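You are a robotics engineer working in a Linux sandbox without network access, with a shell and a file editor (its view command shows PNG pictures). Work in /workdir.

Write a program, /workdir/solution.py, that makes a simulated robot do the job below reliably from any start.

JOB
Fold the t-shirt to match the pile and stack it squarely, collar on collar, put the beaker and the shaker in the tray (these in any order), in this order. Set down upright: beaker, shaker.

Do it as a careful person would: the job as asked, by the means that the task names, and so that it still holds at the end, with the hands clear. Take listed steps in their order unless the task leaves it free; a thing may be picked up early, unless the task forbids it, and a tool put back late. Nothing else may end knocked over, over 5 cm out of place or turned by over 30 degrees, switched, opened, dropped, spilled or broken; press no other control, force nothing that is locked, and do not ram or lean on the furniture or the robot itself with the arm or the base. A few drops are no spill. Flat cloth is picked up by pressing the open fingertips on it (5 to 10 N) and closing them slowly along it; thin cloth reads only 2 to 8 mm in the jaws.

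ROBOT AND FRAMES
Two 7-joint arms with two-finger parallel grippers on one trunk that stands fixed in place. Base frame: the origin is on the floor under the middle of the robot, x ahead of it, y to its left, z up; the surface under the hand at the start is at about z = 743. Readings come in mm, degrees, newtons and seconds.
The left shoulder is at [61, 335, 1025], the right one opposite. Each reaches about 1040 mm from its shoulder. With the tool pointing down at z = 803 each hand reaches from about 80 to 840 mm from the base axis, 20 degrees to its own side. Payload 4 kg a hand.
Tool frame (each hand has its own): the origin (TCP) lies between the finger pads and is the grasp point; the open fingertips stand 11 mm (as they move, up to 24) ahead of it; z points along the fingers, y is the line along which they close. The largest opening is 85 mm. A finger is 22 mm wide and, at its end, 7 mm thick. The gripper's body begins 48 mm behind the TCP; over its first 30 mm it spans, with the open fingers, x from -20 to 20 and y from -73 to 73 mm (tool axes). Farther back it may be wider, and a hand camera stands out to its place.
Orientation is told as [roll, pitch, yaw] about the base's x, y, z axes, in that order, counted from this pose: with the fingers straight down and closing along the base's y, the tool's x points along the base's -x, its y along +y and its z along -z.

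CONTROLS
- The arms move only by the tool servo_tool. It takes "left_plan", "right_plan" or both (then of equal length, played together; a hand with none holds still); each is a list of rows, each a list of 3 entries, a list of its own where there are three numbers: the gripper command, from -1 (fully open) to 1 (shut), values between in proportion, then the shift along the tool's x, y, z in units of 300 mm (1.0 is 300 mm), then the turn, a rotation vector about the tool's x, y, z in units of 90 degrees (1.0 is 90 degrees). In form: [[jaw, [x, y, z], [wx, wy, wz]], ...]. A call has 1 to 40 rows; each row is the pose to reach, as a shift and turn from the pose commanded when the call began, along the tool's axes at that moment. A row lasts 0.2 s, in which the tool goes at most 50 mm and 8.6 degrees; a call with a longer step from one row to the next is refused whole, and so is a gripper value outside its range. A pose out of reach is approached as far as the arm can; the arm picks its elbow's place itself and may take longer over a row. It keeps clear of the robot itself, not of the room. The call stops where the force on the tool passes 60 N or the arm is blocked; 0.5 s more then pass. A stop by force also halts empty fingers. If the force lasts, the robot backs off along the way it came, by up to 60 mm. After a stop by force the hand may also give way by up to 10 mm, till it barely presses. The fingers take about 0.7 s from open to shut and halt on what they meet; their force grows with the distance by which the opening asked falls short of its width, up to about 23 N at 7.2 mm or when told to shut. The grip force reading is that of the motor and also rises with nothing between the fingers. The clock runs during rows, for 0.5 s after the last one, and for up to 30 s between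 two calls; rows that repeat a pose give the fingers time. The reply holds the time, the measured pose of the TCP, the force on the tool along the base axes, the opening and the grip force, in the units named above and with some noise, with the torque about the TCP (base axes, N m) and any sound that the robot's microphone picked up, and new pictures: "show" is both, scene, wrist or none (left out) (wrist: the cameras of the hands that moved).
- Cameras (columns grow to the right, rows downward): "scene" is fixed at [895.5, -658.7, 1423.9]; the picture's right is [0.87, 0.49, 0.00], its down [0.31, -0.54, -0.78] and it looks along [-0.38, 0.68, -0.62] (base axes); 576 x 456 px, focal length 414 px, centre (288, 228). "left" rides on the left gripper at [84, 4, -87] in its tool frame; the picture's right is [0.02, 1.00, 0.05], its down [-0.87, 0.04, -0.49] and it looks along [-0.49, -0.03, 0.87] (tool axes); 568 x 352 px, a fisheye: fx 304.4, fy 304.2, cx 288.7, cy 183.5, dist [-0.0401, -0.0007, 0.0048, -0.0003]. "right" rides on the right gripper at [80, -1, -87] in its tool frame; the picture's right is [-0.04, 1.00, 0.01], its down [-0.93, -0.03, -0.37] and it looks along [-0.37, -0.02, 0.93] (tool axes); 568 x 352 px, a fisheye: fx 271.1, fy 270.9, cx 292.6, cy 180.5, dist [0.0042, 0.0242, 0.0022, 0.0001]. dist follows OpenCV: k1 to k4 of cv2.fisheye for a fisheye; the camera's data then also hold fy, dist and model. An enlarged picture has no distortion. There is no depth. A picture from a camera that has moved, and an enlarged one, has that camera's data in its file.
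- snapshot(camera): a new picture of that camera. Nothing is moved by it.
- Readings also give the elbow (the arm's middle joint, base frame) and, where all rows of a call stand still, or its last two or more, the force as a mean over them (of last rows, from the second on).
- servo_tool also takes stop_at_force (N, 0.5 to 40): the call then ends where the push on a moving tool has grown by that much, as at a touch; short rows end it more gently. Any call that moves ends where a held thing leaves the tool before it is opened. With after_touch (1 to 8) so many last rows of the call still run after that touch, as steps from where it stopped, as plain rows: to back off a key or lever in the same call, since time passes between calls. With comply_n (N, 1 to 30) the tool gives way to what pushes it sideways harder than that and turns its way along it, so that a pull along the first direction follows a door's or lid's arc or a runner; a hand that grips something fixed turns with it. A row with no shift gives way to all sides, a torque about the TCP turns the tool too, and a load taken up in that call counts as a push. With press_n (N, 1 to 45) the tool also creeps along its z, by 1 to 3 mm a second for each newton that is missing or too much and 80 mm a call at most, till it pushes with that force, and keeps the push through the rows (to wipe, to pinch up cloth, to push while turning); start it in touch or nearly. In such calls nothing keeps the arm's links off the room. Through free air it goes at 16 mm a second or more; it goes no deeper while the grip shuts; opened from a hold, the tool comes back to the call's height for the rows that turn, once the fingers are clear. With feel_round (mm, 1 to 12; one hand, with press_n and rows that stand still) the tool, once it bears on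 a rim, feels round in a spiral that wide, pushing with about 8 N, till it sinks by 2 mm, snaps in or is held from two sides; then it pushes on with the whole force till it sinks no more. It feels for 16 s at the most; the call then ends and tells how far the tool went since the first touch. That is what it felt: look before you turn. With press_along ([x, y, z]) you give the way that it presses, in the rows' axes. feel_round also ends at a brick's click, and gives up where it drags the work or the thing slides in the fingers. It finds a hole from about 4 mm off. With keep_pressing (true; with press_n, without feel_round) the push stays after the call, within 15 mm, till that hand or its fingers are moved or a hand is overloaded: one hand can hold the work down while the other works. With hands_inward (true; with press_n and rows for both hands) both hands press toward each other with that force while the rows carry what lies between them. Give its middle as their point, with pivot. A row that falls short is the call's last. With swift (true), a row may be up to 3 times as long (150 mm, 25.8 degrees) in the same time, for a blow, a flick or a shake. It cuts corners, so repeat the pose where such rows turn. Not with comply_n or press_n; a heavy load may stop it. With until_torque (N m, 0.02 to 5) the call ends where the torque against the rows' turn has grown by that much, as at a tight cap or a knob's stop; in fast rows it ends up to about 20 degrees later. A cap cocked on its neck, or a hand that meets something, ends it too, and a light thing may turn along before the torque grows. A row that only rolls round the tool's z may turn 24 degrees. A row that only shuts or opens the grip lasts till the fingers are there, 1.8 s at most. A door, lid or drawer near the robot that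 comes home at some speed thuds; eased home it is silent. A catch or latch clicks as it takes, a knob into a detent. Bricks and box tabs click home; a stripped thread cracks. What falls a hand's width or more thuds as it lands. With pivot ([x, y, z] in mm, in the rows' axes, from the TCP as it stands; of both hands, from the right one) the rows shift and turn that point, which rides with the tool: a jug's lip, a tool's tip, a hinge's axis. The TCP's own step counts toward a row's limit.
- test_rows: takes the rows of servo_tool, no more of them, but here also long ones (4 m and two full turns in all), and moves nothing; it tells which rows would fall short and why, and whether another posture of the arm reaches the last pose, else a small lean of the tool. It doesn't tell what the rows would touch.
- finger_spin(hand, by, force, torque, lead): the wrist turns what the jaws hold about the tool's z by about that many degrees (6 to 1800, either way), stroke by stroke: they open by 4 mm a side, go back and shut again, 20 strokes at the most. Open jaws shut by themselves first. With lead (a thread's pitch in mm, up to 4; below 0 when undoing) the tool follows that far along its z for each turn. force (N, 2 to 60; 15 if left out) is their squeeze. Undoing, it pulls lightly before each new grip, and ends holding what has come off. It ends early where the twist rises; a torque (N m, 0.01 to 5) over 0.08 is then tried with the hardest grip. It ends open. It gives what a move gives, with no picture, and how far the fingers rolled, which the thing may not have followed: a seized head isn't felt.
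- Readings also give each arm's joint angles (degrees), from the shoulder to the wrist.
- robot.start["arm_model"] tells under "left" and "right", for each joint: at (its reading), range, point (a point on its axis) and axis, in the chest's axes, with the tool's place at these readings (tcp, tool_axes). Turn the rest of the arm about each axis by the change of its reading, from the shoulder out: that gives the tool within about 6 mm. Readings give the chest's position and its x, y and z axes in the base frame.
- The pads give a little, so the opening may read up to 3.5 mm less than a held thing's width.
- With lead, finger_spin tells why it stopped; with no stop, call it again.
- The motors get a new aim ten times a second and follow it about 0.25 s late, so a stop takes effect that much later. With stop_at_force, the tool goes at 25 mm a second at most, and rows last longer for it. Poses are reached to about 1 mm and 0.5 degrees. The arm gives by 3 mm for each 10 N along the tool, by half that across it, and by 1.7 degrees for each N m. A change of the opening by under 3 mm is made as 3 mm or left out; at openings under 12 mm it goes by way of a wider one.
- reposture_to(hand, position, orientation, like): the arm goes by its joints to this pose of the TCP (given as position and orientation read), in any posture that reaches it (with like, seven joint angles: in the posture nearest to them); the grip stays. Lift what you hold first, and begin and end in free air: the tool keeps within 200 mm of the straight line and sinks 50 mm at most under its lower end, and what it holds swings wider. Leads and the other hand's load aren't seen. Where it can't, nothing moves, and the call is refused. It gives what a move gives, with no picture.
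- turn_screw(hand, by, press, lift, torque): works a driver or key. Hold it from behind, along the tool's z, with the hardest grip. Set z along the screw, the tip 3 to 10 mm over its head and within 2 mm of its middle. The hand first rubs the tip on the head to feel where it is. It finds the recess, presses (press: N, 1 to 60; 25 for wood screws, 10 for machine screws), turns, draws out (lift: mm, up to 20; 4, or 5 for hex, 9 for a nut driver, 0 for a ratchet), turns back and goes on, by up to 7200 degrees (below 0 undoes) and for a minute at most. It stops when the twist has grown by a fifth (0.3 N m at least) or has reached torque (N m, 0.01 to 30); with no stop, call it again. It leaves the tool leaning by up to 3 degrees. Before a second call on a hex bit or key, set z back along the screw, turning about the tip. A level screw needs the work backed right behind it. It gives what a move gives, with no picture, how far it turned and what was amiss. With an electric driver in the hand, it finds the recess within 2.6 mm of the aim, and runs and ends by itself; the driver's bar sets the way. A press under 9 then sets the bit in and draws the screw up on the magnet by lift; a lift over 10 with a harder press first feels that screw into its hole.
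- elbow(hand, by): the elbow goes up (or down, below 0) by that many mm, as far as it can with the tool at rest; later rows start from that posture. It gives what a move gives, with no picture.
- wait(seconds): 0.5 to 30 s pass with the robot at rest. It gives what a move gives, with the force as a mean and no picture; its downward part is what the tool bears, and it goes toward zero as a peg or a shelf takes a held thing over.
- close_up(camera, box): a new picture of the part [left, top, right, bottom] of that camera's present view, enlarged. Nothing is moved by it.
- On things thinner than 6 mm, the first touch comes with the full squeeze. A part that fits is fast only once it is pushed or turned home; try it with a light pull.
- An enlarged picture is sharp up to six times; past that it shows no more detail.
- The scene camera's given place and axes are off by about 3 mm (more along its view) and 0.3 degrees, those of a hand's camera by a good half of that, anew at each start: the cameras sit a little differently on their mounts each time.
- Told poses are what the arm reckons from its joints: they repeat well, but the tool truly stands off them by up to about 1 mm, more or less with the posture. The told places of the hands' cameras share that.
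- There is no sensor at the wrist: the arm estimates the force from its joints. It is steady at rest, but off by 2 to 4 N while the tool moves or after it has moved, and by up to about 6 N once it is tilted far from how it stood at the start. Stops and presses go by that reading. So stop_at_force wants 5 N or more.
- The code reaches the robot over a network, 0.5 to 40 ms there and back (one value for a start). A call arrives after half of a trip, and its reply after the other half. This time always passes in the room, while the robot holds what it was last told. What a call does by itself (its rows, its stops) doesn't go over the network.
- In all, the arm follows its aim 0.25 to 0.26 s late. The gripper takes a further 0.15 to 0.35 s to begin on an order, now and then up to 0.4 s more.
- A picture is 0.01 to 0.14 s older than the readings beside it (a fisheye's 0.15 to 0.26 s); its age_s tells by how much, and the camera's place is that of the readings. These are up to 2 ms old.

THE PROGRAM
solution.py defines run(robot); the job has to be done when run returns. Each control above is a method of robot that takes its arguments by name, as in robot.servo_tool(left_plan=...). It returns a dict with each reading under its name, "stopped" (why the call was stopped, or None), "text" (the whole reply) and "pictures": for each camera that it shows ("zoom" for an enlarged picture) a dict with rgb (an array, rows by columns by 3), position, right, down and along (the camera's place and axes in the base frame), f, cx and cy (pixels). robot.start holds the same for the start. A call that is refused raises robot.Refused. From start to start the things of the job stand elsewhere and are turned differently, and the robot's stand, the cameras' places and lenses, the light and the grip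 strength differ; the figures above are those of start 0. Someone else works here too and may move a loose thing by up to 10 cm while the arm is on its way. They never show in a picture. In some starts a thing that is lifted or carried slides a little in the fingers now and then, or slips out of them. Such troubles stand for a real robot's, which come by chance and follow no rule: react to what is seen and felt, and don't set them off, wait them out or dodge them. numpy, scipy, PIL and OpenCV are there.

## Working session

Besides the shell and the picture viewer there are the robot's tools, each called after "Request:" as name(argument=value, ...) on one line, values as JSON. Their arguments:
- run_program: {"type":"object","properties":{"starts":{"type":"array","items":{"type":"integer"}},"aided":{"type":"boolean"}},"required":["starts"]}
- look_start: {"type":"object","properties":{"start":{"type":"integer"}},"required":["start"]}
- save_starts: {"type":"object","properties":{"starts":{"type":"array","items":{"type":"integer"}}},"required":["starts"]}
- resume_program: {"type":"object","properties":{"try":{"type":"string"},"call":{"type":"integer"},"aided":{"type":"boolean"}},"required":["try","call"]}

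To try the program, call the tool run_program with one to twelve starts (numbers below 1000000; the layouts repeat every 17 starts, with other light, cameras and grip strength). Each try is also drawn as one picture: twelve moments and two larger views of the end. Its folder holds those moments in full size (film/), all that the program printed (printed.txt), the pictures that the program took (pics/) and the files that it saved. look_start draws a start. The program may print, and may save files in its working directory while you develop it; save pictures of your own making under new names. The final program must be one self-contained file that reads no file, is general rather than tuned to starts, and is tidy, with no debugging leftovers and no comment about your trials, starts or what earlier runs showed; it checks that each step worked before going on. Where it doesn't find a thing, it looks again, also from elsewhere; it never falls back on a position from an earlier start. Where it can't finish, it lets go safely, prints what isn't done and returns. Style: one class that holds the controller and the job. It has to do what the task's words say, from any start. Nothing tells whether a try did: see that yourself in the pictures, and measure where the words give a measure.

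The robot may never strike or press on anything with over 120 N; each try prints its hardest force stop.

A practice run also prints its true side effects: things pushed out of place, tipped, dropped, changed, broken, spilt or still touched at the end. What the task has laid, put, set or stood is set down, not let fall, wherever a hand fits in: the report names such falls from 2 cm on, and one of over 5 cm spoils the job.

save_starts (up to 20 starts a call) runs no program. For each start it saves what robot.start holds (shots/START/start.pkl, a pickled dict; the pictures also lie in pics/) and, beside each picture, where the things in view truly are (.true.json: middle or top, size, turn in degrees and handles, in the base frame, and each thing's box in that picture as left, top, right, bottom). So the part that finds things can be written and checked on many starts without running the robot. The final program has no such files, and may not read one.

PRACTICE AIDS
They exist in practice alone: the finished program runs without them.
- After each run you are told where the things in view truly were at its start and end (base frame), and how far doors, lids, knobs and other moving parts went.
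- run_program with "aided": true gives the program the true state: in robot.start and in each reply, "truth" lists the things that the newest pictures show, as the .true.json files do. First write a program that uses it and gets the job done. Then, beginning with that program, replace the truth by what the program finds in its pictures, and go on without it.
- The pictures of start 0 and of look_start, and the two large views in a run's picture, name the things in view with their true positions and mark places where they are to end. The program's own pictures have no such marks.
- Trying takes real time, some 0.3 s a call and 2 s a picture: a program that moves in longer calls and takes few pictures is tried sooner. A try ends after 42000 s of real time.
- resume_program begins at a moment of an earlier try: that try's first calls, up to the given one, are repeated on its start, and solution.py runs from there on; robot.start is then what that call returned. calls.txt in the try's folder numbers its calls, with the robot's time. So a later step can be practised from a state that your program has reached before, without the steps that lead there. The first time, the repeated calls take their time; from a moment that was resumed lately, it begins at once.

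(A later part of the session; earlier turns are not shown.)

View /workdir/v/a.png

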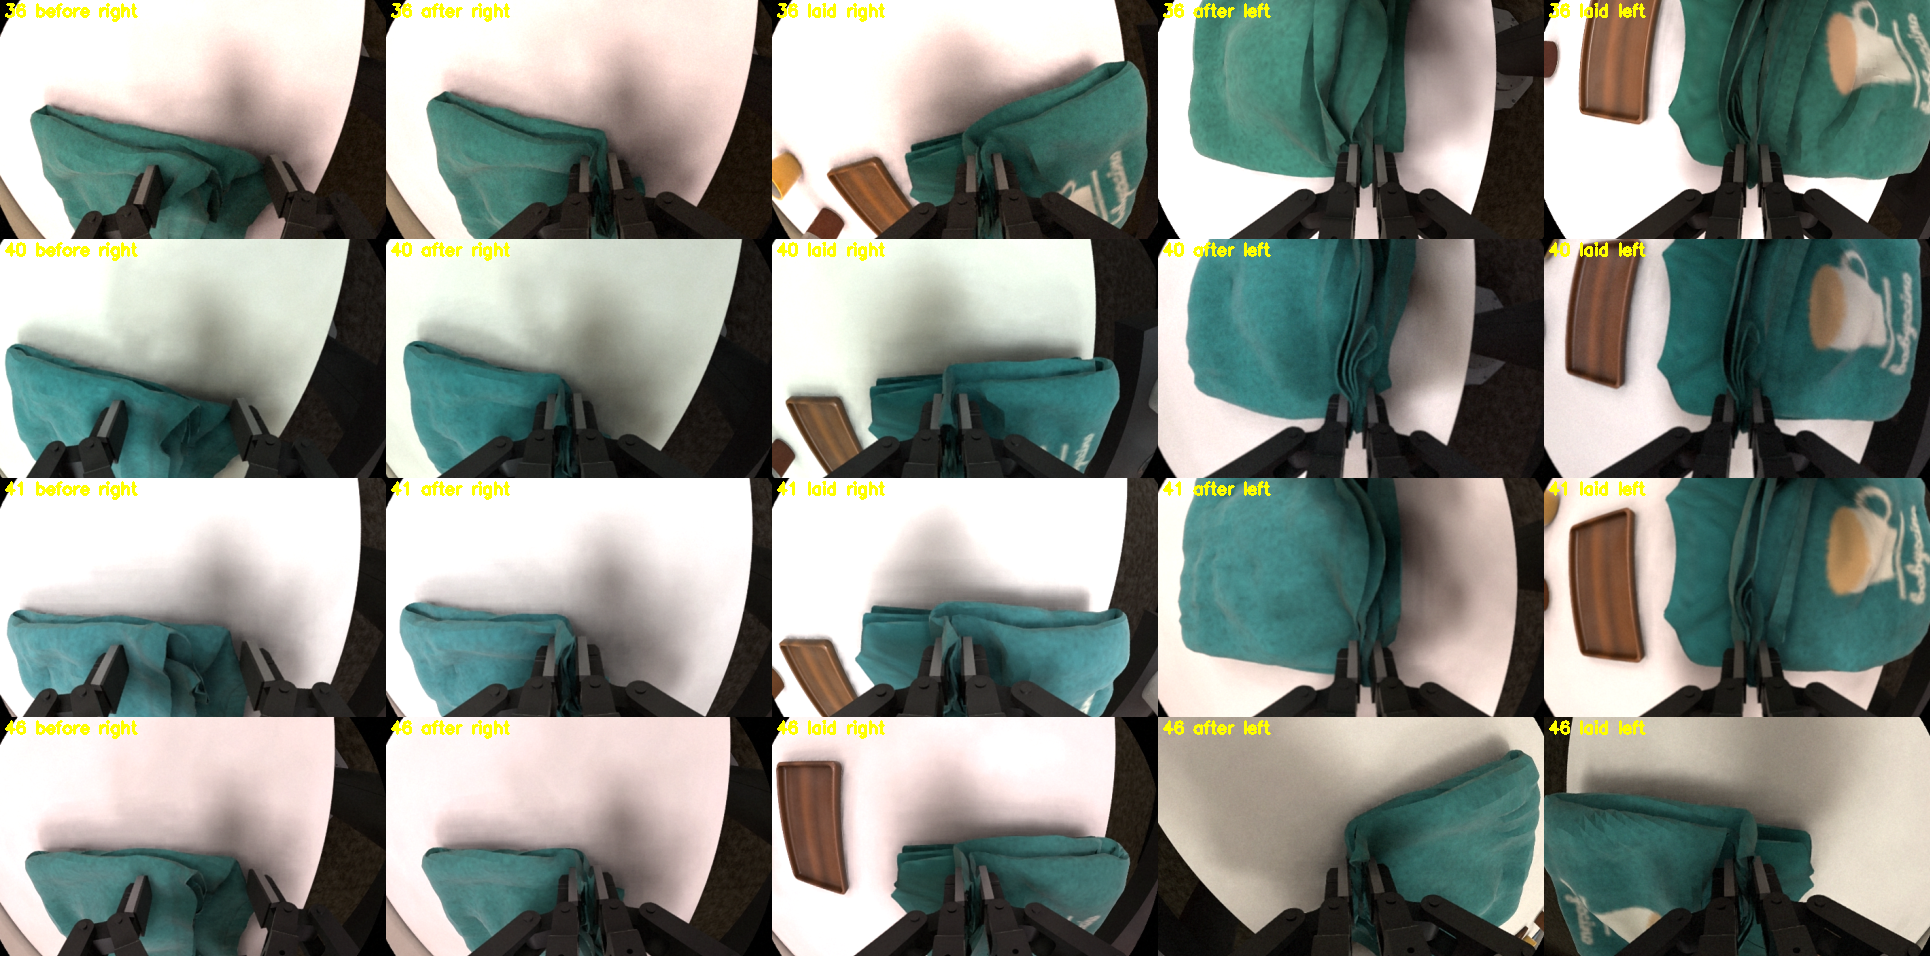

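```bash
cd /workdir && wc -l src/* && cat e9.py && cat base.py
```

```text
  163 src/00_head.py
   71 src/10_view.py
  136 src/15_shape.py
  281 src/20_motion.py
  193 src/30_survey.py
  319 src/40_cups.py
  120 src/50_cloth.py
  154 src/55_spread.py
  187 src/60_fold.py
 1624 total
#SUB 1.5 * gap + 14 - length ==> 1.5 * gap + V['stair'] - length
#SUB (gap + 22) * onward, gap, 12) ==> (gap + 22) * onward, gap, V['rise'], V['spread'])
#SUB -(gap + 22) * axis, gap, 8) ==> -(gap + 22) * axis, gap, V['wipe'])
V={}
class Dev(Base):
    def survey(s):
        Base.survey(s);p=s.true_pile
        rng=np.random.default_rng(int(abs(p['centre'][0]*1000+p['centre'][1])));c=lambda *a:a[rng.integers(len(a))]
        V.update(stair=c(20,28),rise=c(6,11),spread=c(0,18),wipe=c(4,8));log('VARIANT',*V.values())
    def main(s):
        s.work()
        T=s.robot.truth;p=s.true_pile
        for n in CUPS: log('FINAL',n,I(turned(np.array(T[n]['centre'][:2])-T['tray']['top'][:2],-T['tray']['yaw'])),T[n]['tilt'],T['tray']['size'])
        if _time.time()-_T0<3900:
            log('DO take_off',s.robot.n); s.take_off_pile(); s.find_pile()
    def lies_on_pile(s,f):
        r=Base.lies_on_pile(s,f); s.judge(); return r
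    def shots(s,tag):
        s.rest(); P={c:s.robot.snapshot(camera=c)['pictures'][c] for c in HANDS}
        _pickle.dump(dict(P=P,at={h:s.at[h].copy() for h in HANDS},reading={k:v for k,v in s.reading.items() if k!='pictures'},z=s.table_z,truth=s.robot.truth.get('teal t-shirt'),folded=s.folded_),open(f'{tag}{s.foldings}.pkl','wb'))
    def turn_onto_pile(s,f):
        s.folded_=f; s.flip=1
        try: Base.turn_onto_pile(s,f)
        finally: s.flip=0
    flip=0
    def play(s,rows,**o):
        if s.flip==1 and 'press_n' in o: s.shots('before'); s.flip=2
        r=Base.play(s,rows,**o)
        if s.flip and 'press_n' in o: s.shots('after')
        return r
    def let_go(s,*a,**k):
        if s.flip: s.shots('laid')
        return Job.let_go(s,*a,**k)
    def lies_ready(s,shirt,b,lays):
        neck,angle=b['neck'],b['angle'];m=shirt['mask']
        missing = sample(clearance_map(m), neck + turned(EDGE, angle))
        extra = cKDTree(np.vstack([EDGE, FABRIC])).query(turned(outline(m) - neck, -angle))[0]
        if m.sum()*4>115000: log('NOTE',I([missing[np.abs(EDGE[:, 1]) < 80].max(),missing[np.abs(EDGE[:, 1]) < 160].max(),missing.max(),extra.max(),wrap(angle-bearing(s.ahead))]))
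        r=Base.lies_ready(s,shirt,b,lays)
        if not r and _time.time()-_T0>4200: raise Exception('time')
        return r
class Base(Job):
    def report(s,t): log('TROUBLE',t)
    def measure_cup(s,view,name):
        c=Job.measure_cup(s,view,name); t=s.robot.truth.get(name)
        if t: log('CUP',name,c and (I(c[0]-t['centre'][:2]),I(2*c[1]-t['size'][0])),t['tilt'])
        return c
    def cup_top(s,h,name):
        r=Job.cup_top(s,h,name); t=s.robot.truth.get(name); log('TOP',s.robot.n,name,r is not None and t and I(r-t['centre'][:2]),t and t['tilt']); return r
    def see_lying(s,h,name):
        r=Job.see_lying(s,h,name); t=s.robot.truth.get(name); log('LYING',s.robot.n,name,r and round(r),t and (I(s.cups[name]-t['centre'][:2]),t['tilt'],t['yaw'],I(t['centre']))); return r
    def tray_below(s,h):
        r=Job.tray_below(s,h); log('TRAY',s.robot.n,r); return r
    def keep(s,rgb,mask,printed,lines=()):
        t=s.robot.truth.get('teal t-shirt'); m=t['own_corners']+[t['neck']] if t else []
        save_map(f'map{s.robot.n:03}',rgb*1.15,m,lines)
        np.savez_compressed(f'see{s.robot.n:03}.npz',mask=mask,printed=printed,truth=m,frame=[s.origin,s.ahead,s.lane()],z=s.table_z)
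    def see_shirt(s,*a,**k):
        r=Job.see_shirt(s,*a,**k); v=r['views']
        use=v[0]['seen']&(((GRID-middle(r['mask']))@s.along>0)|~v[-1]['seen'])
        s.keep(np.where(use[...,None],v[0]['rgb'],v[-1]['rgb']),r['mask'],r['printed'])
        log('SEE',s.robot.n,'area',r['mask'].sum()*4,'rect',I(rectangle(r['outline'])[2:]))
        return r
    def see_folded(s,place,level,*a,**k):
        r=Job.see_folded(s,place,level,*a,**k)
        if _sys._getframe(1).f_code.co_name!='find_pile': s.keep(r['view']['rgb'],r['mask'],r['mask'],[outline(s.pile['mask'])])
        log('FOLDED',s.robot.n,I(r['centre']),round(bearing(r['axis']),1),I([r['length'],r['width']]),round(r['fill'],3),'print',I(turned(r['print']-r['centre'],-bearing(r['axis']))),*(['on pile',I(turned(r['print']-s.pile['print'],-bearing(r['axis']))),round(clearance_map(s.pile['mask'])[r['mask']].max())] if level>30 else []))
        t=s.robot.truth.get('teal t-shirt')
        if t and len(a): log('INSIDE',I(turned(np.array(t['own_corners']+[t['neck']])[:,:2]-r['centre'],-bearing(r['axis']))))
        return r
    def let_go(s,*a,**k):
        if _sys._getframe(1).f_code.co_name=='carry_cloth':
            for h in k: s.robot.snapshot(camera=h)
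        return Job.let_go(s,*a,**k)
    def judge(s):
        c,a=s.pile['centre'],bearing(s.pile['axis'])
        try:
            s.travel(right=s.within_reach('right',pose(c+turned((-40,190),a),s.table_z+110,a-80,75,gap=OPEN)))
            s.look('right',c,170); s.move(right=changed(s.at['right'],up=100)); s.approach('right',pose(c,0,gap=OPEN))
        except Exception as e: log('no side view',e)
        t,p=s.robot.truth.get('teal t-shirt'),s.robot.truth.get('folded teal t-shirt')
        if t: log('RESULT',I(turned(np.array(t['corners']+[t['neck']])[:,:2]-s.true_pile['centre'][:2],-s.true_pile['yaw']-90)),'top',t['top_z']-s.true_pile['foot_top_z'][1])
    def survey(s):
        Job.survey(s); s.true_pile=s.robot.truth.get('folded teal t-shirt')
    def matches_pile(s,f):
        t=s.robot.truth.get('teal t-shirt')
        if 'view' not in f: log('DO stack',s.robot.n,I([f['length'],f['width'],100*f['fill']]),round(wrap(bearing(f['axis'])-bearing(s.ahead),180)),'\n INSIDE',t and I(turned(np.array(t['own_corners']+[t['neck']])[:,:2]-f['centre'],-bearing(f['axis']))))
        return Job.matches_pile(s,f)
    def is_even(s,f):
        r=Job.is_even(s,f); log('NOTE strip',I([f['length'],f['width'],100*f['fill']]),r); return r
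    def lies_on_pile(s,f):
        r=Job.lies_on_pile(s,f); log('NOTE piled',I([f['length'],f['width'],100*f['fill']]),I(turned(f['print']-s.pile['print'],-bearing(f['axis']))),round(clearance_map(s.pile['mask'])[f['mask']].max()),r); return r
def _trace(name):
    def wrapped(s,*a,**k):
        log('DO',name,s.robot.n,*[round(x['score'],2) for x in a if isinstance(x,dict) and 'score' in x],*(['S' if EDGE[a[1][0][0]][0]<200 else 'H',round(a[2]-bearing(s.ahead)),a[3]] if name=='plan_lay' else []))
        return getattr(Job,name)(s,*a,**k)
    setattr(Base,name,wrapped)
for _n in ('plan_lay','draw_out','fold_sides','fold_over','fold_across','fill_tray'): _trace(_n)
```

```bash
cd /workdir && sed -n 1,520p src/60_fold.py
```

```text
    # ------------------------------------------------------------------ folding and stacking

    def fold_sides(self, shirt, match):
        """Turn both sleeves and sides onto the back, till the shirt is as wide as the pile; returns that strip."""
        neck, angle, half = match["neck"], match["angle"], self.pile["width"] / 2
        for _ in range(5):
            border = turned(shirt["outline"] - neck, -angle)
            side = max((1, -1), key=lambda side: np.sum(side * border[:, 1] > half + 25))
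            folds = [neck + turned(fold * (1, side), angle) for fold in self.side_folds(border * [1, side], half)]
            if not folds:
                break
            across = side * heading(angle + 90)
            try:
                self.fold_over(folds, across)
                neck = neck + 0.4 * PINCH * across  # closing fingers draw the cloth toward them
            except Trouble as trouble:
                self.report(trouble)
            shirt = self.see_shirt(middle(shirt["mask"]), 320)
            strip = squared(shirt["mask"], angle)
            if strip["width"] < self.pile["width"] + 24:
                if self.is_even(strip):
                    return strip
                break
            border, normals = ring(shirt["outline"], 6)
            neck, angle = settle_guess(cKDTree(border), normals, neck, angle)
            if sample(shirt["mask"], neck + turned(FABRIC[np.abs(FABRIC[:, 1]) < half - 30], angle)).mean() < 0.92:
                break
        raise Trouble("the shirt's sides did not fold straight")

    def side_folds(self, border, half):
        """Where to pinch the sleeve and the hem that stand out on the left of a border, and where to crease them."""
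        sleeve = border[(border[:, 0] > SHOULDER[0] + 20) & (border[:, 0] < CUFF[0] + 15)]
        skirt = border[border[:, 0] > 0.75 * HEM[0]]
        skirt = skirt[np.abs(skirt[:, 0] - skirt[skirt.sum(1).argmax(), 0] + 20) < 4]
        folds = []
        for part, allowance in ((sleeve, 10), (skirt, 3)):
            (place, tip), opposite = part[part[:, 1].argmax()], -part[:, 1].min()
            wanted = half + (0.7 * (half - 2 - opposite) if abs(opposite - half) < 30 else 0)
            if tip > wanted + 24:
                folds.append(np.array([(place, tip - BITE), (place, wanted + allowance)]))
        return folds

    def is_even(self, strip):
        """Whether the shirt with its sides folded is straight and at full length, with the collar in its middle."""
        border = turned(outline(strip["mask"]) - strip["centre"], -bearing(strip["axis"]))
        collar_tips = [half[half[:, 0].argmin(), 1] for half in (border[side * border[:, 1] > 10] for side in (1, -1))]
        return (strip["width"] > self.pile["width"] - 16 and strip["length"] > 0.95 * HEM[0] and strip["fill"] > 0.82
                and abs(np.mean(collar_tips)) < 19)

    def fold_over(self, folds, across):
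        """Pinch one or two places of a side and lead each in an arc over its crease."""
        arc, paths = np.linspace(0, np.pi, 13), []
        for grip, crease in folds:
            arm = distance(grip, crease)
            heights = 0.85 * arm * np.abs(np.sin(arc)) ** 1.5 + (8 + arm / 16) * arc / np.pi
            paths.append(np.c_[crease + np.outer(arm * np.cos(arc), across), heights,
                               np.full(len(arc), bearing(across) + 90), np.cos(arc)])
        poses = self.steer_hands([dict(zip(order, paths)) for order in permutations(HANDS)])
        self.carry_cloth(poses, -42 * across, rise=5)

    def end_grips(self, mask, axis, bite):
        """Two places to pinch side by side, that far inside the end of a folded shirt that an axis points from."""
        border = turned(outline(mask), -bearing(axis))
        end = border[np.abs(border[:, 0] - border[:, 0].min() - 50) < 15, 1]
        ends = [(border[np.abs(border[:, 1] - side) < 8, 0], side)
                for side in (end.max() + end.min() + np.array([SPAN, -SPAN])) / 2]
        ends = [(rim[rim < border[:, 0].min() + 50], side) for rim, side in ends]
        if not all(len(rim) for rim, _ in ends):
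            raise Trouble("the folded shirt is too narrow")
        return turned([(np.median(rim) + bite, side) for rim, side in ends], bearing(axis))

    def fold_across(self, strip):
        """Bring the hem over to just short of the shoulders; returns the folded shirt."""
        centre, axis, length, gap = strip["centre"], strip["axis"], strip["length"], PINCH + 8
        grips = self.end_grips(strip["mask"], -axis, gap / 2 - 3)
        way = centre + (1.5 * gap + 14 - length / 2) * axis - grips.mean(0)
        arm, line = np.linalg.norm(way) / 2, (bearing(mirrored(grips[0] - grips[1], 0, axis)), SPAN - 4)
        stations = [(grips.mean(0) + share * way, height, *line)
                    for share, height in ((0.25, 0.65 * arm), (0.5, 0.85 * arm), (0.75, 0.55 * arm), (1, 18))]
        poses = self.steer_hands(self.swings(grips, [axis] * 2, stations, [-axis] * 2))
        self.carry_cloth(poses, -(gap + 22) * axis, gap, 8)
        self.foldings += 1
        folded = squared(self.see_shirt(centre - length / 4 * axis, 220)["mask"], bearing(-axis))
        if not self.matches_pile(folded):
            raise Trouble("the folded shirt does not match the pile")
        return folded

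    def turn_onto_pile(self, folded):
        """Lift the folded shirt by its shoulders and hem, and lay it turned over on the pile.

        It hangs still before it touches down, and is drawn along only while the hands bear most of it, for
        it would take the pile's top shirt with it.
        """
        axis, gap = folded["axis"], np.clip(1.5 * (folded["length"] - HEM[0] / 2) + 36, 42, 70)
        grips = self.end_grips(folded["mask"], -axis, gap / 2 - 2)
        held = turned(grips - folded["centre"], -bearing(axis)) - [gap / 2, 0]
        goals = self.pile["centre"] + turned(held * [1, -1] - [4, 0], bearing(self.pile["axis"]))
        onward, top = heading(bearing(self.pile["axis"]) - SKEW), self.pile_height
        hanging, line = folded["length"] / 2 + held[:, 0].mean(), (bearing(goals[0] - goals[1]) - SKEW, distance(*goals))
        high = top + hanging + 25
        stations = [(grips.mean(0) - share * hanging * axis, height, bearing(grips[0] - grips[1]), line[1])
                    for share, height in ((0.4, 0.6 * hanging), (0.75, high))]
        descent = [(hanging + 18, high - 35), (0.55 * hanging, top + 0.75 * hanging), (18, top + 0.42 * hanging), (0, top + 12)]
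        stations += [(goals.mean(0) - back * onward, height, *line) for back, height in [(hanging + 18, high)] * 7 + descent]
        choices = self.swings(grips, [axis] * 2, stations, [onward] * 2)
        # With the fingers tipped inward, the outer one gets down to the lowest layer.
        poses = self.steer_hands(choices, -11 * axis) or self.steer_hands(choices, -5 * axis)
        self.carry_cloth(poses, (gap + 22) * onward, gap, 12)
        self.stacked = True
        del self.places["shirt"]

    def take_off_pile(self):
        """Lift the shirt straight off the pile by its middle, and lay it down beside it."""
        grip, first = self.pile["centre"] + self.chance.normal(0, 15, 2), self.lane()[0]
        stations = [(grip, self.pile_height), (grip, 430), (self.spot(200, first + 120), 430), (self.spot(200, first + 380), 30)]
        path = subdivided([(*place, height, bearing(self.ahead), 1) for place, height in stations], 45)
        self.go_home("left")
        self.carry_cloth(self.steer_hands([{"right": path}]), 50 * self.along, 40)
        self.stacked = False
        self.take_stock()

    def matches_pile(self, folded):
        """Whether a folded shirt is square and has the pile's size; each folding so far allows it a little more."""
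        misfit = max(abs(folded[size] - self.pile[size]) for size in ("length", "width"))
        return misfit < 19 + 2 * self.foldings and folded["fill"] > 0.88 - self.foldings / 100

    def lies_on_pile(self, stack):
        """Whether the stack is as neat as the pile was, with its print and its edges over the pile's."""
        angle, leeway = -bearing(self.pile["axis"]), 14 + 2 * self.foldings
        new, old = (turned(outline(folded["mask"]), angle) for folded in (stack, self.pile))
        onward, aside = np.abs(turned(stack["print"] - self.pile["print"], angle))
        return self.matches_pile(stack) and max(*new.max(0) - old.max(0), *old.min(0) - new.min(0), aside, onward - 6) < leeway

    def fold_and_stack(self):
        """Spread the shirt, fold it and lay it on the pile, beginning anew if it lies there badly."""
        if self.stacked or "shirt" not in self.places:
            self.take_off_pile()
        folded = self.fold_across(self.fold_sides(*self.spread()))
        self.go_home("left")
        self.find_pile()
        self.turn_onto_pile(folded)
        self.go_home("left")
        if not self.lies_on_pile(self.see_folded(self.pile["centre"], self.pile_height + 15, bearing(self.pile["axis"]))):
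            raise Trouble("the shirt does not lie squarely on the pile")

    # ------------------------------------------------------------------ the job

    def report(self, trouble):
        print(f"Trying again: {trouble}.")

    def persist(self, step, tries):
        """Do a step; when it goes wrong, let go, look at everything afresh and try it again. Tells whether it worked."""
        for attempt in range(tries):
            try:
                if attempt and self.pile:
                    self.release()
                    self.take_stock()
                    for name in CUPS:
                        self.stand_up(name)
                step()
                return True
            except (Trouble, ValueError, IndexError, self.robot.Refused) as trouble:
                self.report(trouble)
        return False

    def release(self):
        """Set down whatever a hand still holds, and open both."""
        for hand in filter(self.holds, HANDS):
            self.move(speed=25, stop_at_force=6, **{hand: changed(self.at[hand], z=self.table_z + 15)})
        self.set_gap(OPEN, *HANDS)

    def work(self):
        """Do the whole job, take the hands away and print how it ended."""
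        surveyed = self.persist(self.survey, 3)
        shirt_done = surveyed and self.persist(self.clear_the_table, 5) and self.persist(self.fold_and_stack, 7)
        cups_done = surveyed and self.persist(self.fill_tray, 6)
        try:
            self.release()
            self.go_home(*HANDS)
        except (Trouble, self.robot.Refused) as trouble:
            print(f"The hands are not back home: {trouble}.")
        print("Done:" if shirt_done else "Not done:", "folding the t-shirt and stacking it squarely on the pile.")
        print("Done:" if cups_done else "Not done:", "standing the beaker and the shaker in the tray.")


def run(robot):
    Job(robot).work()
```

```bash
cd /workdir && cat src/00_head.py src/10_view.py src/15_shape.py
```

```text
"""Fold a crumpled t-shirt onto its pile, then stand the beaker and the shaker in the tray.

Lengths are in mm and angles in degrees, in the base frame. A hand's pose is the vector
[x, y, z, turn, lean, roll, gap] of its fingertips. With all angles zero the fingers point
down and close along y, with the camera on the far side; turn is about the vertical, lean
tips the fingers toward the camera's side and roll tips them along their closing line.
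"""
from itertools import permutations, product

import cv2
import numpy as np
from scipy import ndimage
from scipy.sparse import coo_matrix
from scipy.sparse.csgraph import dijkstra
from scipy.spatial import cKDTree
from scipy.spatial.distance import cdist
from scipy.spatial.transform import Rotation

HANDS = ("left", "right")
SIDE = {"left": 1, "right": -1}
OTHER = {"left": "right", "right": "left"}
X, Y, Z, TURN, LEAN, ROLL, GAP = range(7)
OPEN = 85.0                 # widest opening of the jaws
TIP = 24.0                  # shut fingertips ahead of the TCP
TABLE_GUESS = 743.0         # told height of the table, refined by touch
DEPTH = 600.0               # how far beyond the table's near edge the hands may work
CELL = 2.0                  # cell size of the maps of the table
MAP_ORIGIN = np.array([100.0, -1000.0])
MAP_SHAPE = (550, 1000)
PINCH = 26.0                # opening with which an edge of the cloth is pinched
BITE = 10.0                 # how far inside the cloth's edge the middle of such a pinch lies
PAD = 12.0                  # how far behind the fingertips a cup is held
GRIP_SHARE = 0.76           # at what share of its height a standing cup is held
LYING_SHARE = 0.6           # and one that has fallen over
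CUP_LIFT = 40.0             # how high a cup is carried: over the tray's rim, and so that it would fall clear of the fingers
CUPS = {"beaker": 2.0, "shaker": 2.9}  # each cup's height over its radius
# Half the outline of the flat shirt: how far below the collar's tips, how far from its middle line.
HALF_SHIRT = np.array([(13, 0), (10, 35), (0, 54), (33, 130), (68, 185), (132, 243), (190, 200), (187, 155),
                       (434, 152), (434, 0)], float)
SHOULDER, CUFF, HEM, CHEST = np.array([57.0, 168.0]), HALF_SHIRT[5], HALF_SHIRT[8], np.array([135.0, 0.0])
SPAN = 152.0                # how far apart the hands hold the folded shirt
SKEW = 3.5                  # how far it turns as their fingers close on it
# Radii of the balls that enclose an upper arm, its forearm, the hand and the hand's camera.
ARM_RADII = np.array([38] * 3 + [58] * 5 + [50] * 4 + [30])


class Trouble(Exception):
    """A step did not work out."""


def unit(vector):
    return np.asarray(vector, float) / (np.linalg.norm(vector) + 1e-9)


def heading(angle):
    return np.array([np.cos(np.radians(angle)), np.sin(np.radians(angle))])


def bearing(vector):
    return float(np.degrees(np.arctan2(vector[1], vector[0])))


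def left_of(vector):
    return np.array([-vector[1], vector[0]])


def wrap(angle, period=360.0):
    return (angle + period / 2) % period - period / 2


def distance(a, b):
    return float(np.linalg.norm(np.subtract(a, b)))


def pose(xy, z, turn=0.0, lean=0.0, roll=0.0, gap=0.0):
    return np.array([xy[0], xy[1], z, turn, lean, roll, gap], float)


def changed(old, xy=None, z=None, turn=None, lean=None, roll=None, gap=None, up=0.0):
    """A copy of a pose with some of its entries replaced."""
    new = np.array(old, float)
    if xy is not None:
        new[:2] = xy
    for index, value in ((Z, z), (TURN, turn), (LEAN, lean), (ROLL, roll), (GAP, gap)):
        if value is not None:
            new[index] = value
    new[Z] += up
    return new


def tool_axes(at):
    angles = at[..., TURN:GAP] * [1, -1, 1]
    return Rotation.from_euler("ZYX", angles, degrees=True).as_matrix() * [1, -1, -1]


def spins(angles):
    return Rotation.from_rotvec(np.outer(angles, [0, 0, 1]), degrees=True)


SPINS = spins(range(0, 360, 10))
UPRIGHT_HOLDS = Rotation.from_euler("ZY", list(product(range(0, 360, 10), range(0, -46, -15))), degrees=True)


def to_cells(points):
    return (np.asarray(points, float)[..., :2] - MAP_ORIGIN) / CELL


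def to_points(cells):
    return np.asarray(cells, float) * CELL + MAP_ORIGIN


def sample(layer, points):
    """The values of a map at points of the table."""
    cells = np.clip(np.rint(to_cells(points)).astype(int), 0, np.array(MAP_SHAPE) - 1)
    return layer[cells[..., 0], cells[..., 1]]


def disc(radius):
    size = 2 * int(round(radius / CELL)) + 1
    return cv2.getStructuringElement(cv2.MORPH_ELLIPSE, (size, size))


def morph(mask, operation, radius):
    return cv2.morphologyEx(mask.astype(np.uint8), operation, disc(radius)) > 0


def blobs(mask, least_area):
    """The connected parts of a map that cover at least that area, largest first."""
    count, labels, stats, _ = cv2.connectedComponentsWithStats(mask.astype(np.uint8))
    areas = stats[:, cv2.CC_STAT_AREA] * CELL ** 2
    return [labels == k for k in sorted(range(1, count), key=lambda k: -areas[k])
            if areas[k] >= least_area]


def outline(mask):
    """The outer border of a map's largest part, counter-clockwise seen from above."""
    contours, _ = cv2.findContours(mask.astype(np.uint8), cv2.RETR_EXTERNAL, cv2.CHAIN_APPROX_NONE)
    return to_points(max(contours, key=cv2.contourArea)[:, 0, ::-1])


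def middle(mask):
    return to_points(np.argwhere(mask).mean(0))


GRID = to_points(np.moveaxis(np.indices(MAP_SHAPE), 0, -1)).astype(np.float32)


def project(picture, points):
    """Pixel columns and rows of base-frame points in a pinhole or fisheye picture."""
    axes = np.array([picture["right"], picture["down"], picture["along"]], np.float32)
    local = (points - np.asarray(picture["position"], np.float32)) @ axes.T
    x, y, z = np.moveaxis(local, -1, 0)
    if picture.get("model") == "fisheye":
        radius = np.hypot(x, y) + 1e-6
        angle = np.arctan2(radius, z)
        scale = angle * np.polyval(np.float32([*picture["dist"][::-1], 1]), angle ** 2) / radius
    else:
        scale = 1 / np.maximum(z, 1e-3)
    columns = picture["cx"] - 0.5 + picture["f"] * x * scale
    rows = picture["cy"] - 0.5 + picture.get("fy", picture["f"]) * y * scale
    return np.where(z > 1, columns, -9).astype(np.float32), rows.astype(np.float32)


def box_corners(xs, ys, zs):
    return np.array([[x, y, z] for x in xs for y in ys for z in zs], float)


def gripper_boxes(gap):
    """Boxes in the tool frame around the fingers, their links and the gripper's body."""
    tip = TIP - 13 * (gap / OPEN) ** 3
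    boxes = [box_corners((-20, 20), (-45, 45), (-80, -60))]
    for side in (-1, 1):
        inner = side * gap / 2
        boxes.append(box_corners((-11, 11), (inner, inner + side * 10), (tip - 40, tip)))
        boxes.append(box_corners((-19, 19), (inner, inner + side * 32), (-80, tip - 40)))
    return boxes


def table_view(picture, height, hidden=None):
    """A picture laid onto a level plane, balanced on the table's colour and sorted by hue."""
    points = np.dstack([GRID, np.full(MAP_SHAPE, height, np.float32)])
    columns, rows = project(picture, points)
    free = np.ones(picture["rgb"].shape[:2], np.uint8) if hidden is None else 1 - hidden
    seen = cv2.remap(free, columns, rows, cv2.INTER_NEAREST) > 0
    rgb = cv2.remap(picture["rgb"], columns, rows, cv2.INTER_LINEAR, borderMode=cv2.BORDER_REPLICATE)
    return {"rgb": rgb.astype(np.float32), "seen": seen, "eye": np.array(picture["position"], float)}


def sort_colours(view, table):
    """Add masks of the cloth's, the beaker's and the brown things' hues to a view."""
    pixels = view["rgb"][view["seen"] & table][::7]
    if len(pixels) < 20:
        raise Trouble("the table is not in view")
    white = np.median(pixels[pixels[:, 0] >= 0.8 * np.percentile(pixels[:, 0], 95)], axis=0)
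    view["rgb"] = (view["rgb"] + 2) / (white + 2)
    red, green, blue = np.moveaxis(cv2.GaussianBlur(view["rgb"], (0, 0), 0.7), -1, 0)
    a, b = np.log(green / red), np.log(blue / green)
    lit = view["seen"] & (red + green > 0.15)
    view["cloth"] = lit & (a > 0.25) & (np.abs(b) < 0.6 * a)
    view["beaker"] = lit & (b < -0.17) & (b < 1.8 * a) & (a < 0.1) & (red > 0.35)
    view["brown"] = lit & (a < -0.16) & (b > 1.7 * a) & (green < 0.65)
    view["deep brown"], view["shaker"] = view["brown"] & (a < -0.26), view["brown"] & (a < -0.36)
    view["pale"] = lit & (red > 0.5) & (np.hypot(a, b) < 0.16)
    return view


def filled(mask):
    return ndimage.binary_fill_holes(mask)


def hull(mask):
    corners = cv2.convexHull(np.argwhere(mask)[:, ::-1].astype(np.int32))
    return cv2.fillConvexPoly(np.zeros(MAP_SHAPE, np.uint8), corners, 1) > 0


def clearance_map(mask):
    """Each cell's distance from the nearest cell of the mask."""
    return cv2.distanceTransform((~mask).astype(np.uint8), cv2.DIST_L2, 5) * CELL


def rectangle(points):
    """Centre, unit long axis, length and width of the smallest rectangle around points."""
    centre, (length, width), angle = cv2.minAreaRect(np.float32(points))
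    if width > length:
        length, width, angle = width, length, angle + 90
    return np.array(centre), heading(angle), length, width


def raised(view, points, plane, height):
    """Where points seen on a plane truly are if they lie that much above it."""
    eye = view["eye"]
    return eye[:2] + (points - eye[:2]) * (1 - height / (eye[2] - plane))


def resample(corners, step):
    """Evenly spaced points along a line through corners; further columns are carried along."""
    corners = np.asarray(corners, float)
    gone = np.r_[0, np.cumsum(np.linalg.norm(np.diff(corners[:, :3], axis=0), axis=1))]
    stops = np.linspace(0, gone[-1], int(np.ceil(gone[-1] / step)) + 1)
    return np.stack([np.interp(stops, gone, column) for column in corners.T], -1)


def subdivided(corners, step):
    """The corners of a line with points between them, at most a step apart; further columns are carried along."""
    legs = (np.linspace(a, b, int(distance(a[:3], b[:3]) // step) + 2)[1:] for a, b in zip(corners, corners[1:]))
    return np.vstack([corners[0], *legs])


def ring(corners, step):
    """Evenly spaced points round a polygon, counter-clockwise, and their outward normals."""
    if cv2.contourArea(np.float32(corners), True) < 0:
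        corners = corners[::-1]
    points = resample(np.vstack([corners, corners[:1]]), step)[:-1]
    tangents = np.roll(points, -1, 0) - np.roll(points, 1, 0)
    return points, tangents[:, ::-1] * [1, -1] / np.linalg.norm(tangents, axis=1, keepdims=True)


def turned(points, angle):
    return np.asarray(points, float) @ np.array([heading(angle), heading(angle + 90)])


def mirrored(points, origin, normal):
    return points - 2 * ((points - origin) @ normal)[..., None] * normal


EDGE, EDGE_NORMALS = ring(np.vstack([HALF_SHIRT, HALF_SHIRT[-2:0:-1] * [1, -1]]), 8)
FABRIC = np.array([(x, y) for x in range(6, 500, 12) for y in range(-294, 300, 12)
                   if cv2.pointPolygonTest(np.float32(EDGE), (x, y), False) > 0], float)
ON_CHEST = np.linalg.norm(FABRIC - CHEST, axis=1) < 40
ON_NECK = np.linalg.norm(EDGE, axis=1) < 90
ON_HEM = EDGE[:, 0] > HEM[0] - 70


def shirt_guesses(border, normals):
    """Places and turns of a flat shirt whose edge runs along much of a border."""
    guesses, centre = [], border.mean(0)
    for angle in range(0, 360, 4):
        own, seen = np.nonzero(turned(EDGE_NORMALS, angle) @ normals.T > 0.96)
        votes = border[seen] - turned(EDGE, angle)[own] - centre
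        counts = ndimage.gaussian_filter(np.histogram2d(*votes.T, 100, [[-500, 500]] * 2)[0], 0.9)
        for peak in np.argwhere((counts == ndimage.maximum_filter(counts, 7)) & (counts > 0.7 * counts.max())):
            guesses.append((counts[tuple(peak)], centre + 10 * peak - 495, float(angle)))
    return [guess[1:] for guess in sorted(guesses, key=lambda guess: -guess[0])[:50]]


def settle_guess(tree, normals, neck, angle):
    """Shift and turn a flat shirt till its edge lies best on the border near it."""
    for gate in (20, 16, 12, 10, 8, 8):
        arms, own = turned(EDGE, angle), turned(EDGE_NORMALS, angle)
        apart, nearest = tree.query(neck + arms)
        near = (apart < gate) & ((own * normals[nearest]).sum(1) > 0.8)
        slopes = np.c_[own, (arms[:, 0] * own[:, 1] - arms[:, 1] * own[:, 0]) / 200][near]
        misses = ((tree.data[nearest] - neck - arms) * own).sum(1)[near]
        step = np.linalg.solve(slopes.T @ slopes + np.eye(3), slopes.T @ misses)
        neck, angle = neck + step[:2], angle + np.degrees(step[2] / 200)
    return neck, angle


def match_shirt(mask):
    """Explain a patch of cloth as a flat shirt with up to two flaps folded over.

    Gives the neck's place, the bearing from there to the hem, where the points of EDGE and FABRIC
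    lie and how often they are turned over, and of each point of EDGE its normal and whether it shows.
    """
    border, normals = ring(outline(mask), 6)
    tree, outside = cKDTree(border), clearance_map(mask)
    cloth = to_points(5 * np.argwhere(mask[::5, ::5]))
    corners = cv2.approxPolyDP(cv2.convexHull(np.float32(border)), 8, True)[:, 0]
    creases = [(a, -unit(left_of(b - a))) for a, b in zip(corners, np.roll(corners, -1, 0))
               if distance(a, b) > 60]
    matches = []
    for guess in shirt_guesses(border, normals):
        neck, angle = settle_guess(tree, normals, *guess)
        points = neck + turned(np.vstack([EDGE, EDGE + EDGE_NORMALS, FABRIC]), angle)
        folds = np.zeros(len(points), int)
        for _ in range(2):
            flaps = [(points - origin) @ normal > 0 for origin, normal in creases]
            tries = [np.where(flap[:, None], mirrored(points, *crease), points)
                     for flap, crease in zip(flaps, creases)]
            astray = [np.mean(sample(outside, layout) > 10) for layout in tries]
            if min(astray, default=1) < np.mean(sample(outside, points) > 10) - 0.015:
                points, folds = tries[np.argmin(astray)], folds + flaps[np.argmin(astray)]
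        edge, beside, fabric = np.split(points, [len(EDGE), 2 * len(EDGE)])
        apart, nearest = tree.query(edge)
        shows = (apart < 9) & (((beside - edge) * normals[nearest]).sum(1) > 0.7)
        wrong = np.mean(sample(outside, fabric) > 10) + np.mean(cKDTree(fabric).query(cloth)[0] > 16)
        matches.append({"score": len(set(nearest[shows])) / len(EDGE) - wrong, "neck": neck, "angle": angle,
                        "edge": edge, "shows": shows, "fabric": fabric,
                        "normals": beside - edge, "folds": folds[len(EDGE):]})
    return max(matches, key=lambda match: match["score"])


def edge_point(shirt, match, wish):
    """Where a point of the flat shirt's edge lies, found along the outline from a part that was recognised.

    Gives its index in EDGE, its place and the outward normal there, or None if it does not lie free.
    """
    key = int(np.linalg.norm(EDGE - wish, axis=1).argmin())
    firm = np.all([np.roll(match["shows"], shift) for shift in range(-2, 3)], axis=0)
    steps = np.where(firm, wrap(key - np.arange(len(EDGE)), len(EDGE)), np.inf)
    anchor = np.abs(steps).argmin()
    if match["score"] < 0.23 or abs(steps[anchor]) > 24:
        return None
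    side = (-1) ** match["folds"][anchor]
    turn = bearing(match["normals"][anchor]) - side * bearing(EDGE_NORMALS[anchor])
    offset, facing = turned(np.array([EDGE[key] - EDGE[anchor], EDGE_NORMALS[key]]) * [1, side], turn)
    border, normals = ring(ndimage.gaussian_filter1d(shirt["outline"], 1.5, axis=0, mode="wrap"), 8)
    index = np.linalg.norm(border - match["edge"][anchor], axis=1).argmin()
    near = (index + int(steps[anchor]) * side + np.arange(-2, 3)) % len(border)
    place, normal = border[near[2]], normals[near].mean(0)
    layers = FABRIC[np.linalg.norm(match["fabric"] - place, axis=1) < 26]
    hem_lies_open = match["shows"][ON_HEM].mean() > 0.8 and np.ptp(match["folds"][:len(EDGE)][ON_HEM]) == 0
    bare = (np.linalg.norm(layers - EDGE[key], axis=1) < 110).all() or ON_HEM[key] and hem_lies_open
    if distance(place, match["edge"][anchor] + offset) > 60 or normal @ facing < 0.7 or not bare:
        return None
    return key, place, unit(normal)


def squared(mask, angle):
    """The rectangle of a folded shirt that lies about along a bearing, fitted to its two sides."""
    cells = to_points(np.argwhere(mask))
    for _ in range(3):
        x, y = turned(cells, -angle).T
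        inner = np.abs(x - x.mean()) < 0.36 * np.ptp(x)
        angle += np.degrees(np.polyfit(x[inner], y[inner], 1)[0])
    x, y = turned(cells, -angle).T
    return {"centre": turned([(x.max() + x.min()) / 2, y.mean()], angle), "axis": heading(angle), "mask": mask,
            "length": np.ptp(x), "width": np.ptp(y), "fill": len(x) * CELL ** 2 / np.ptp(x) / np.ptp(y)}
```

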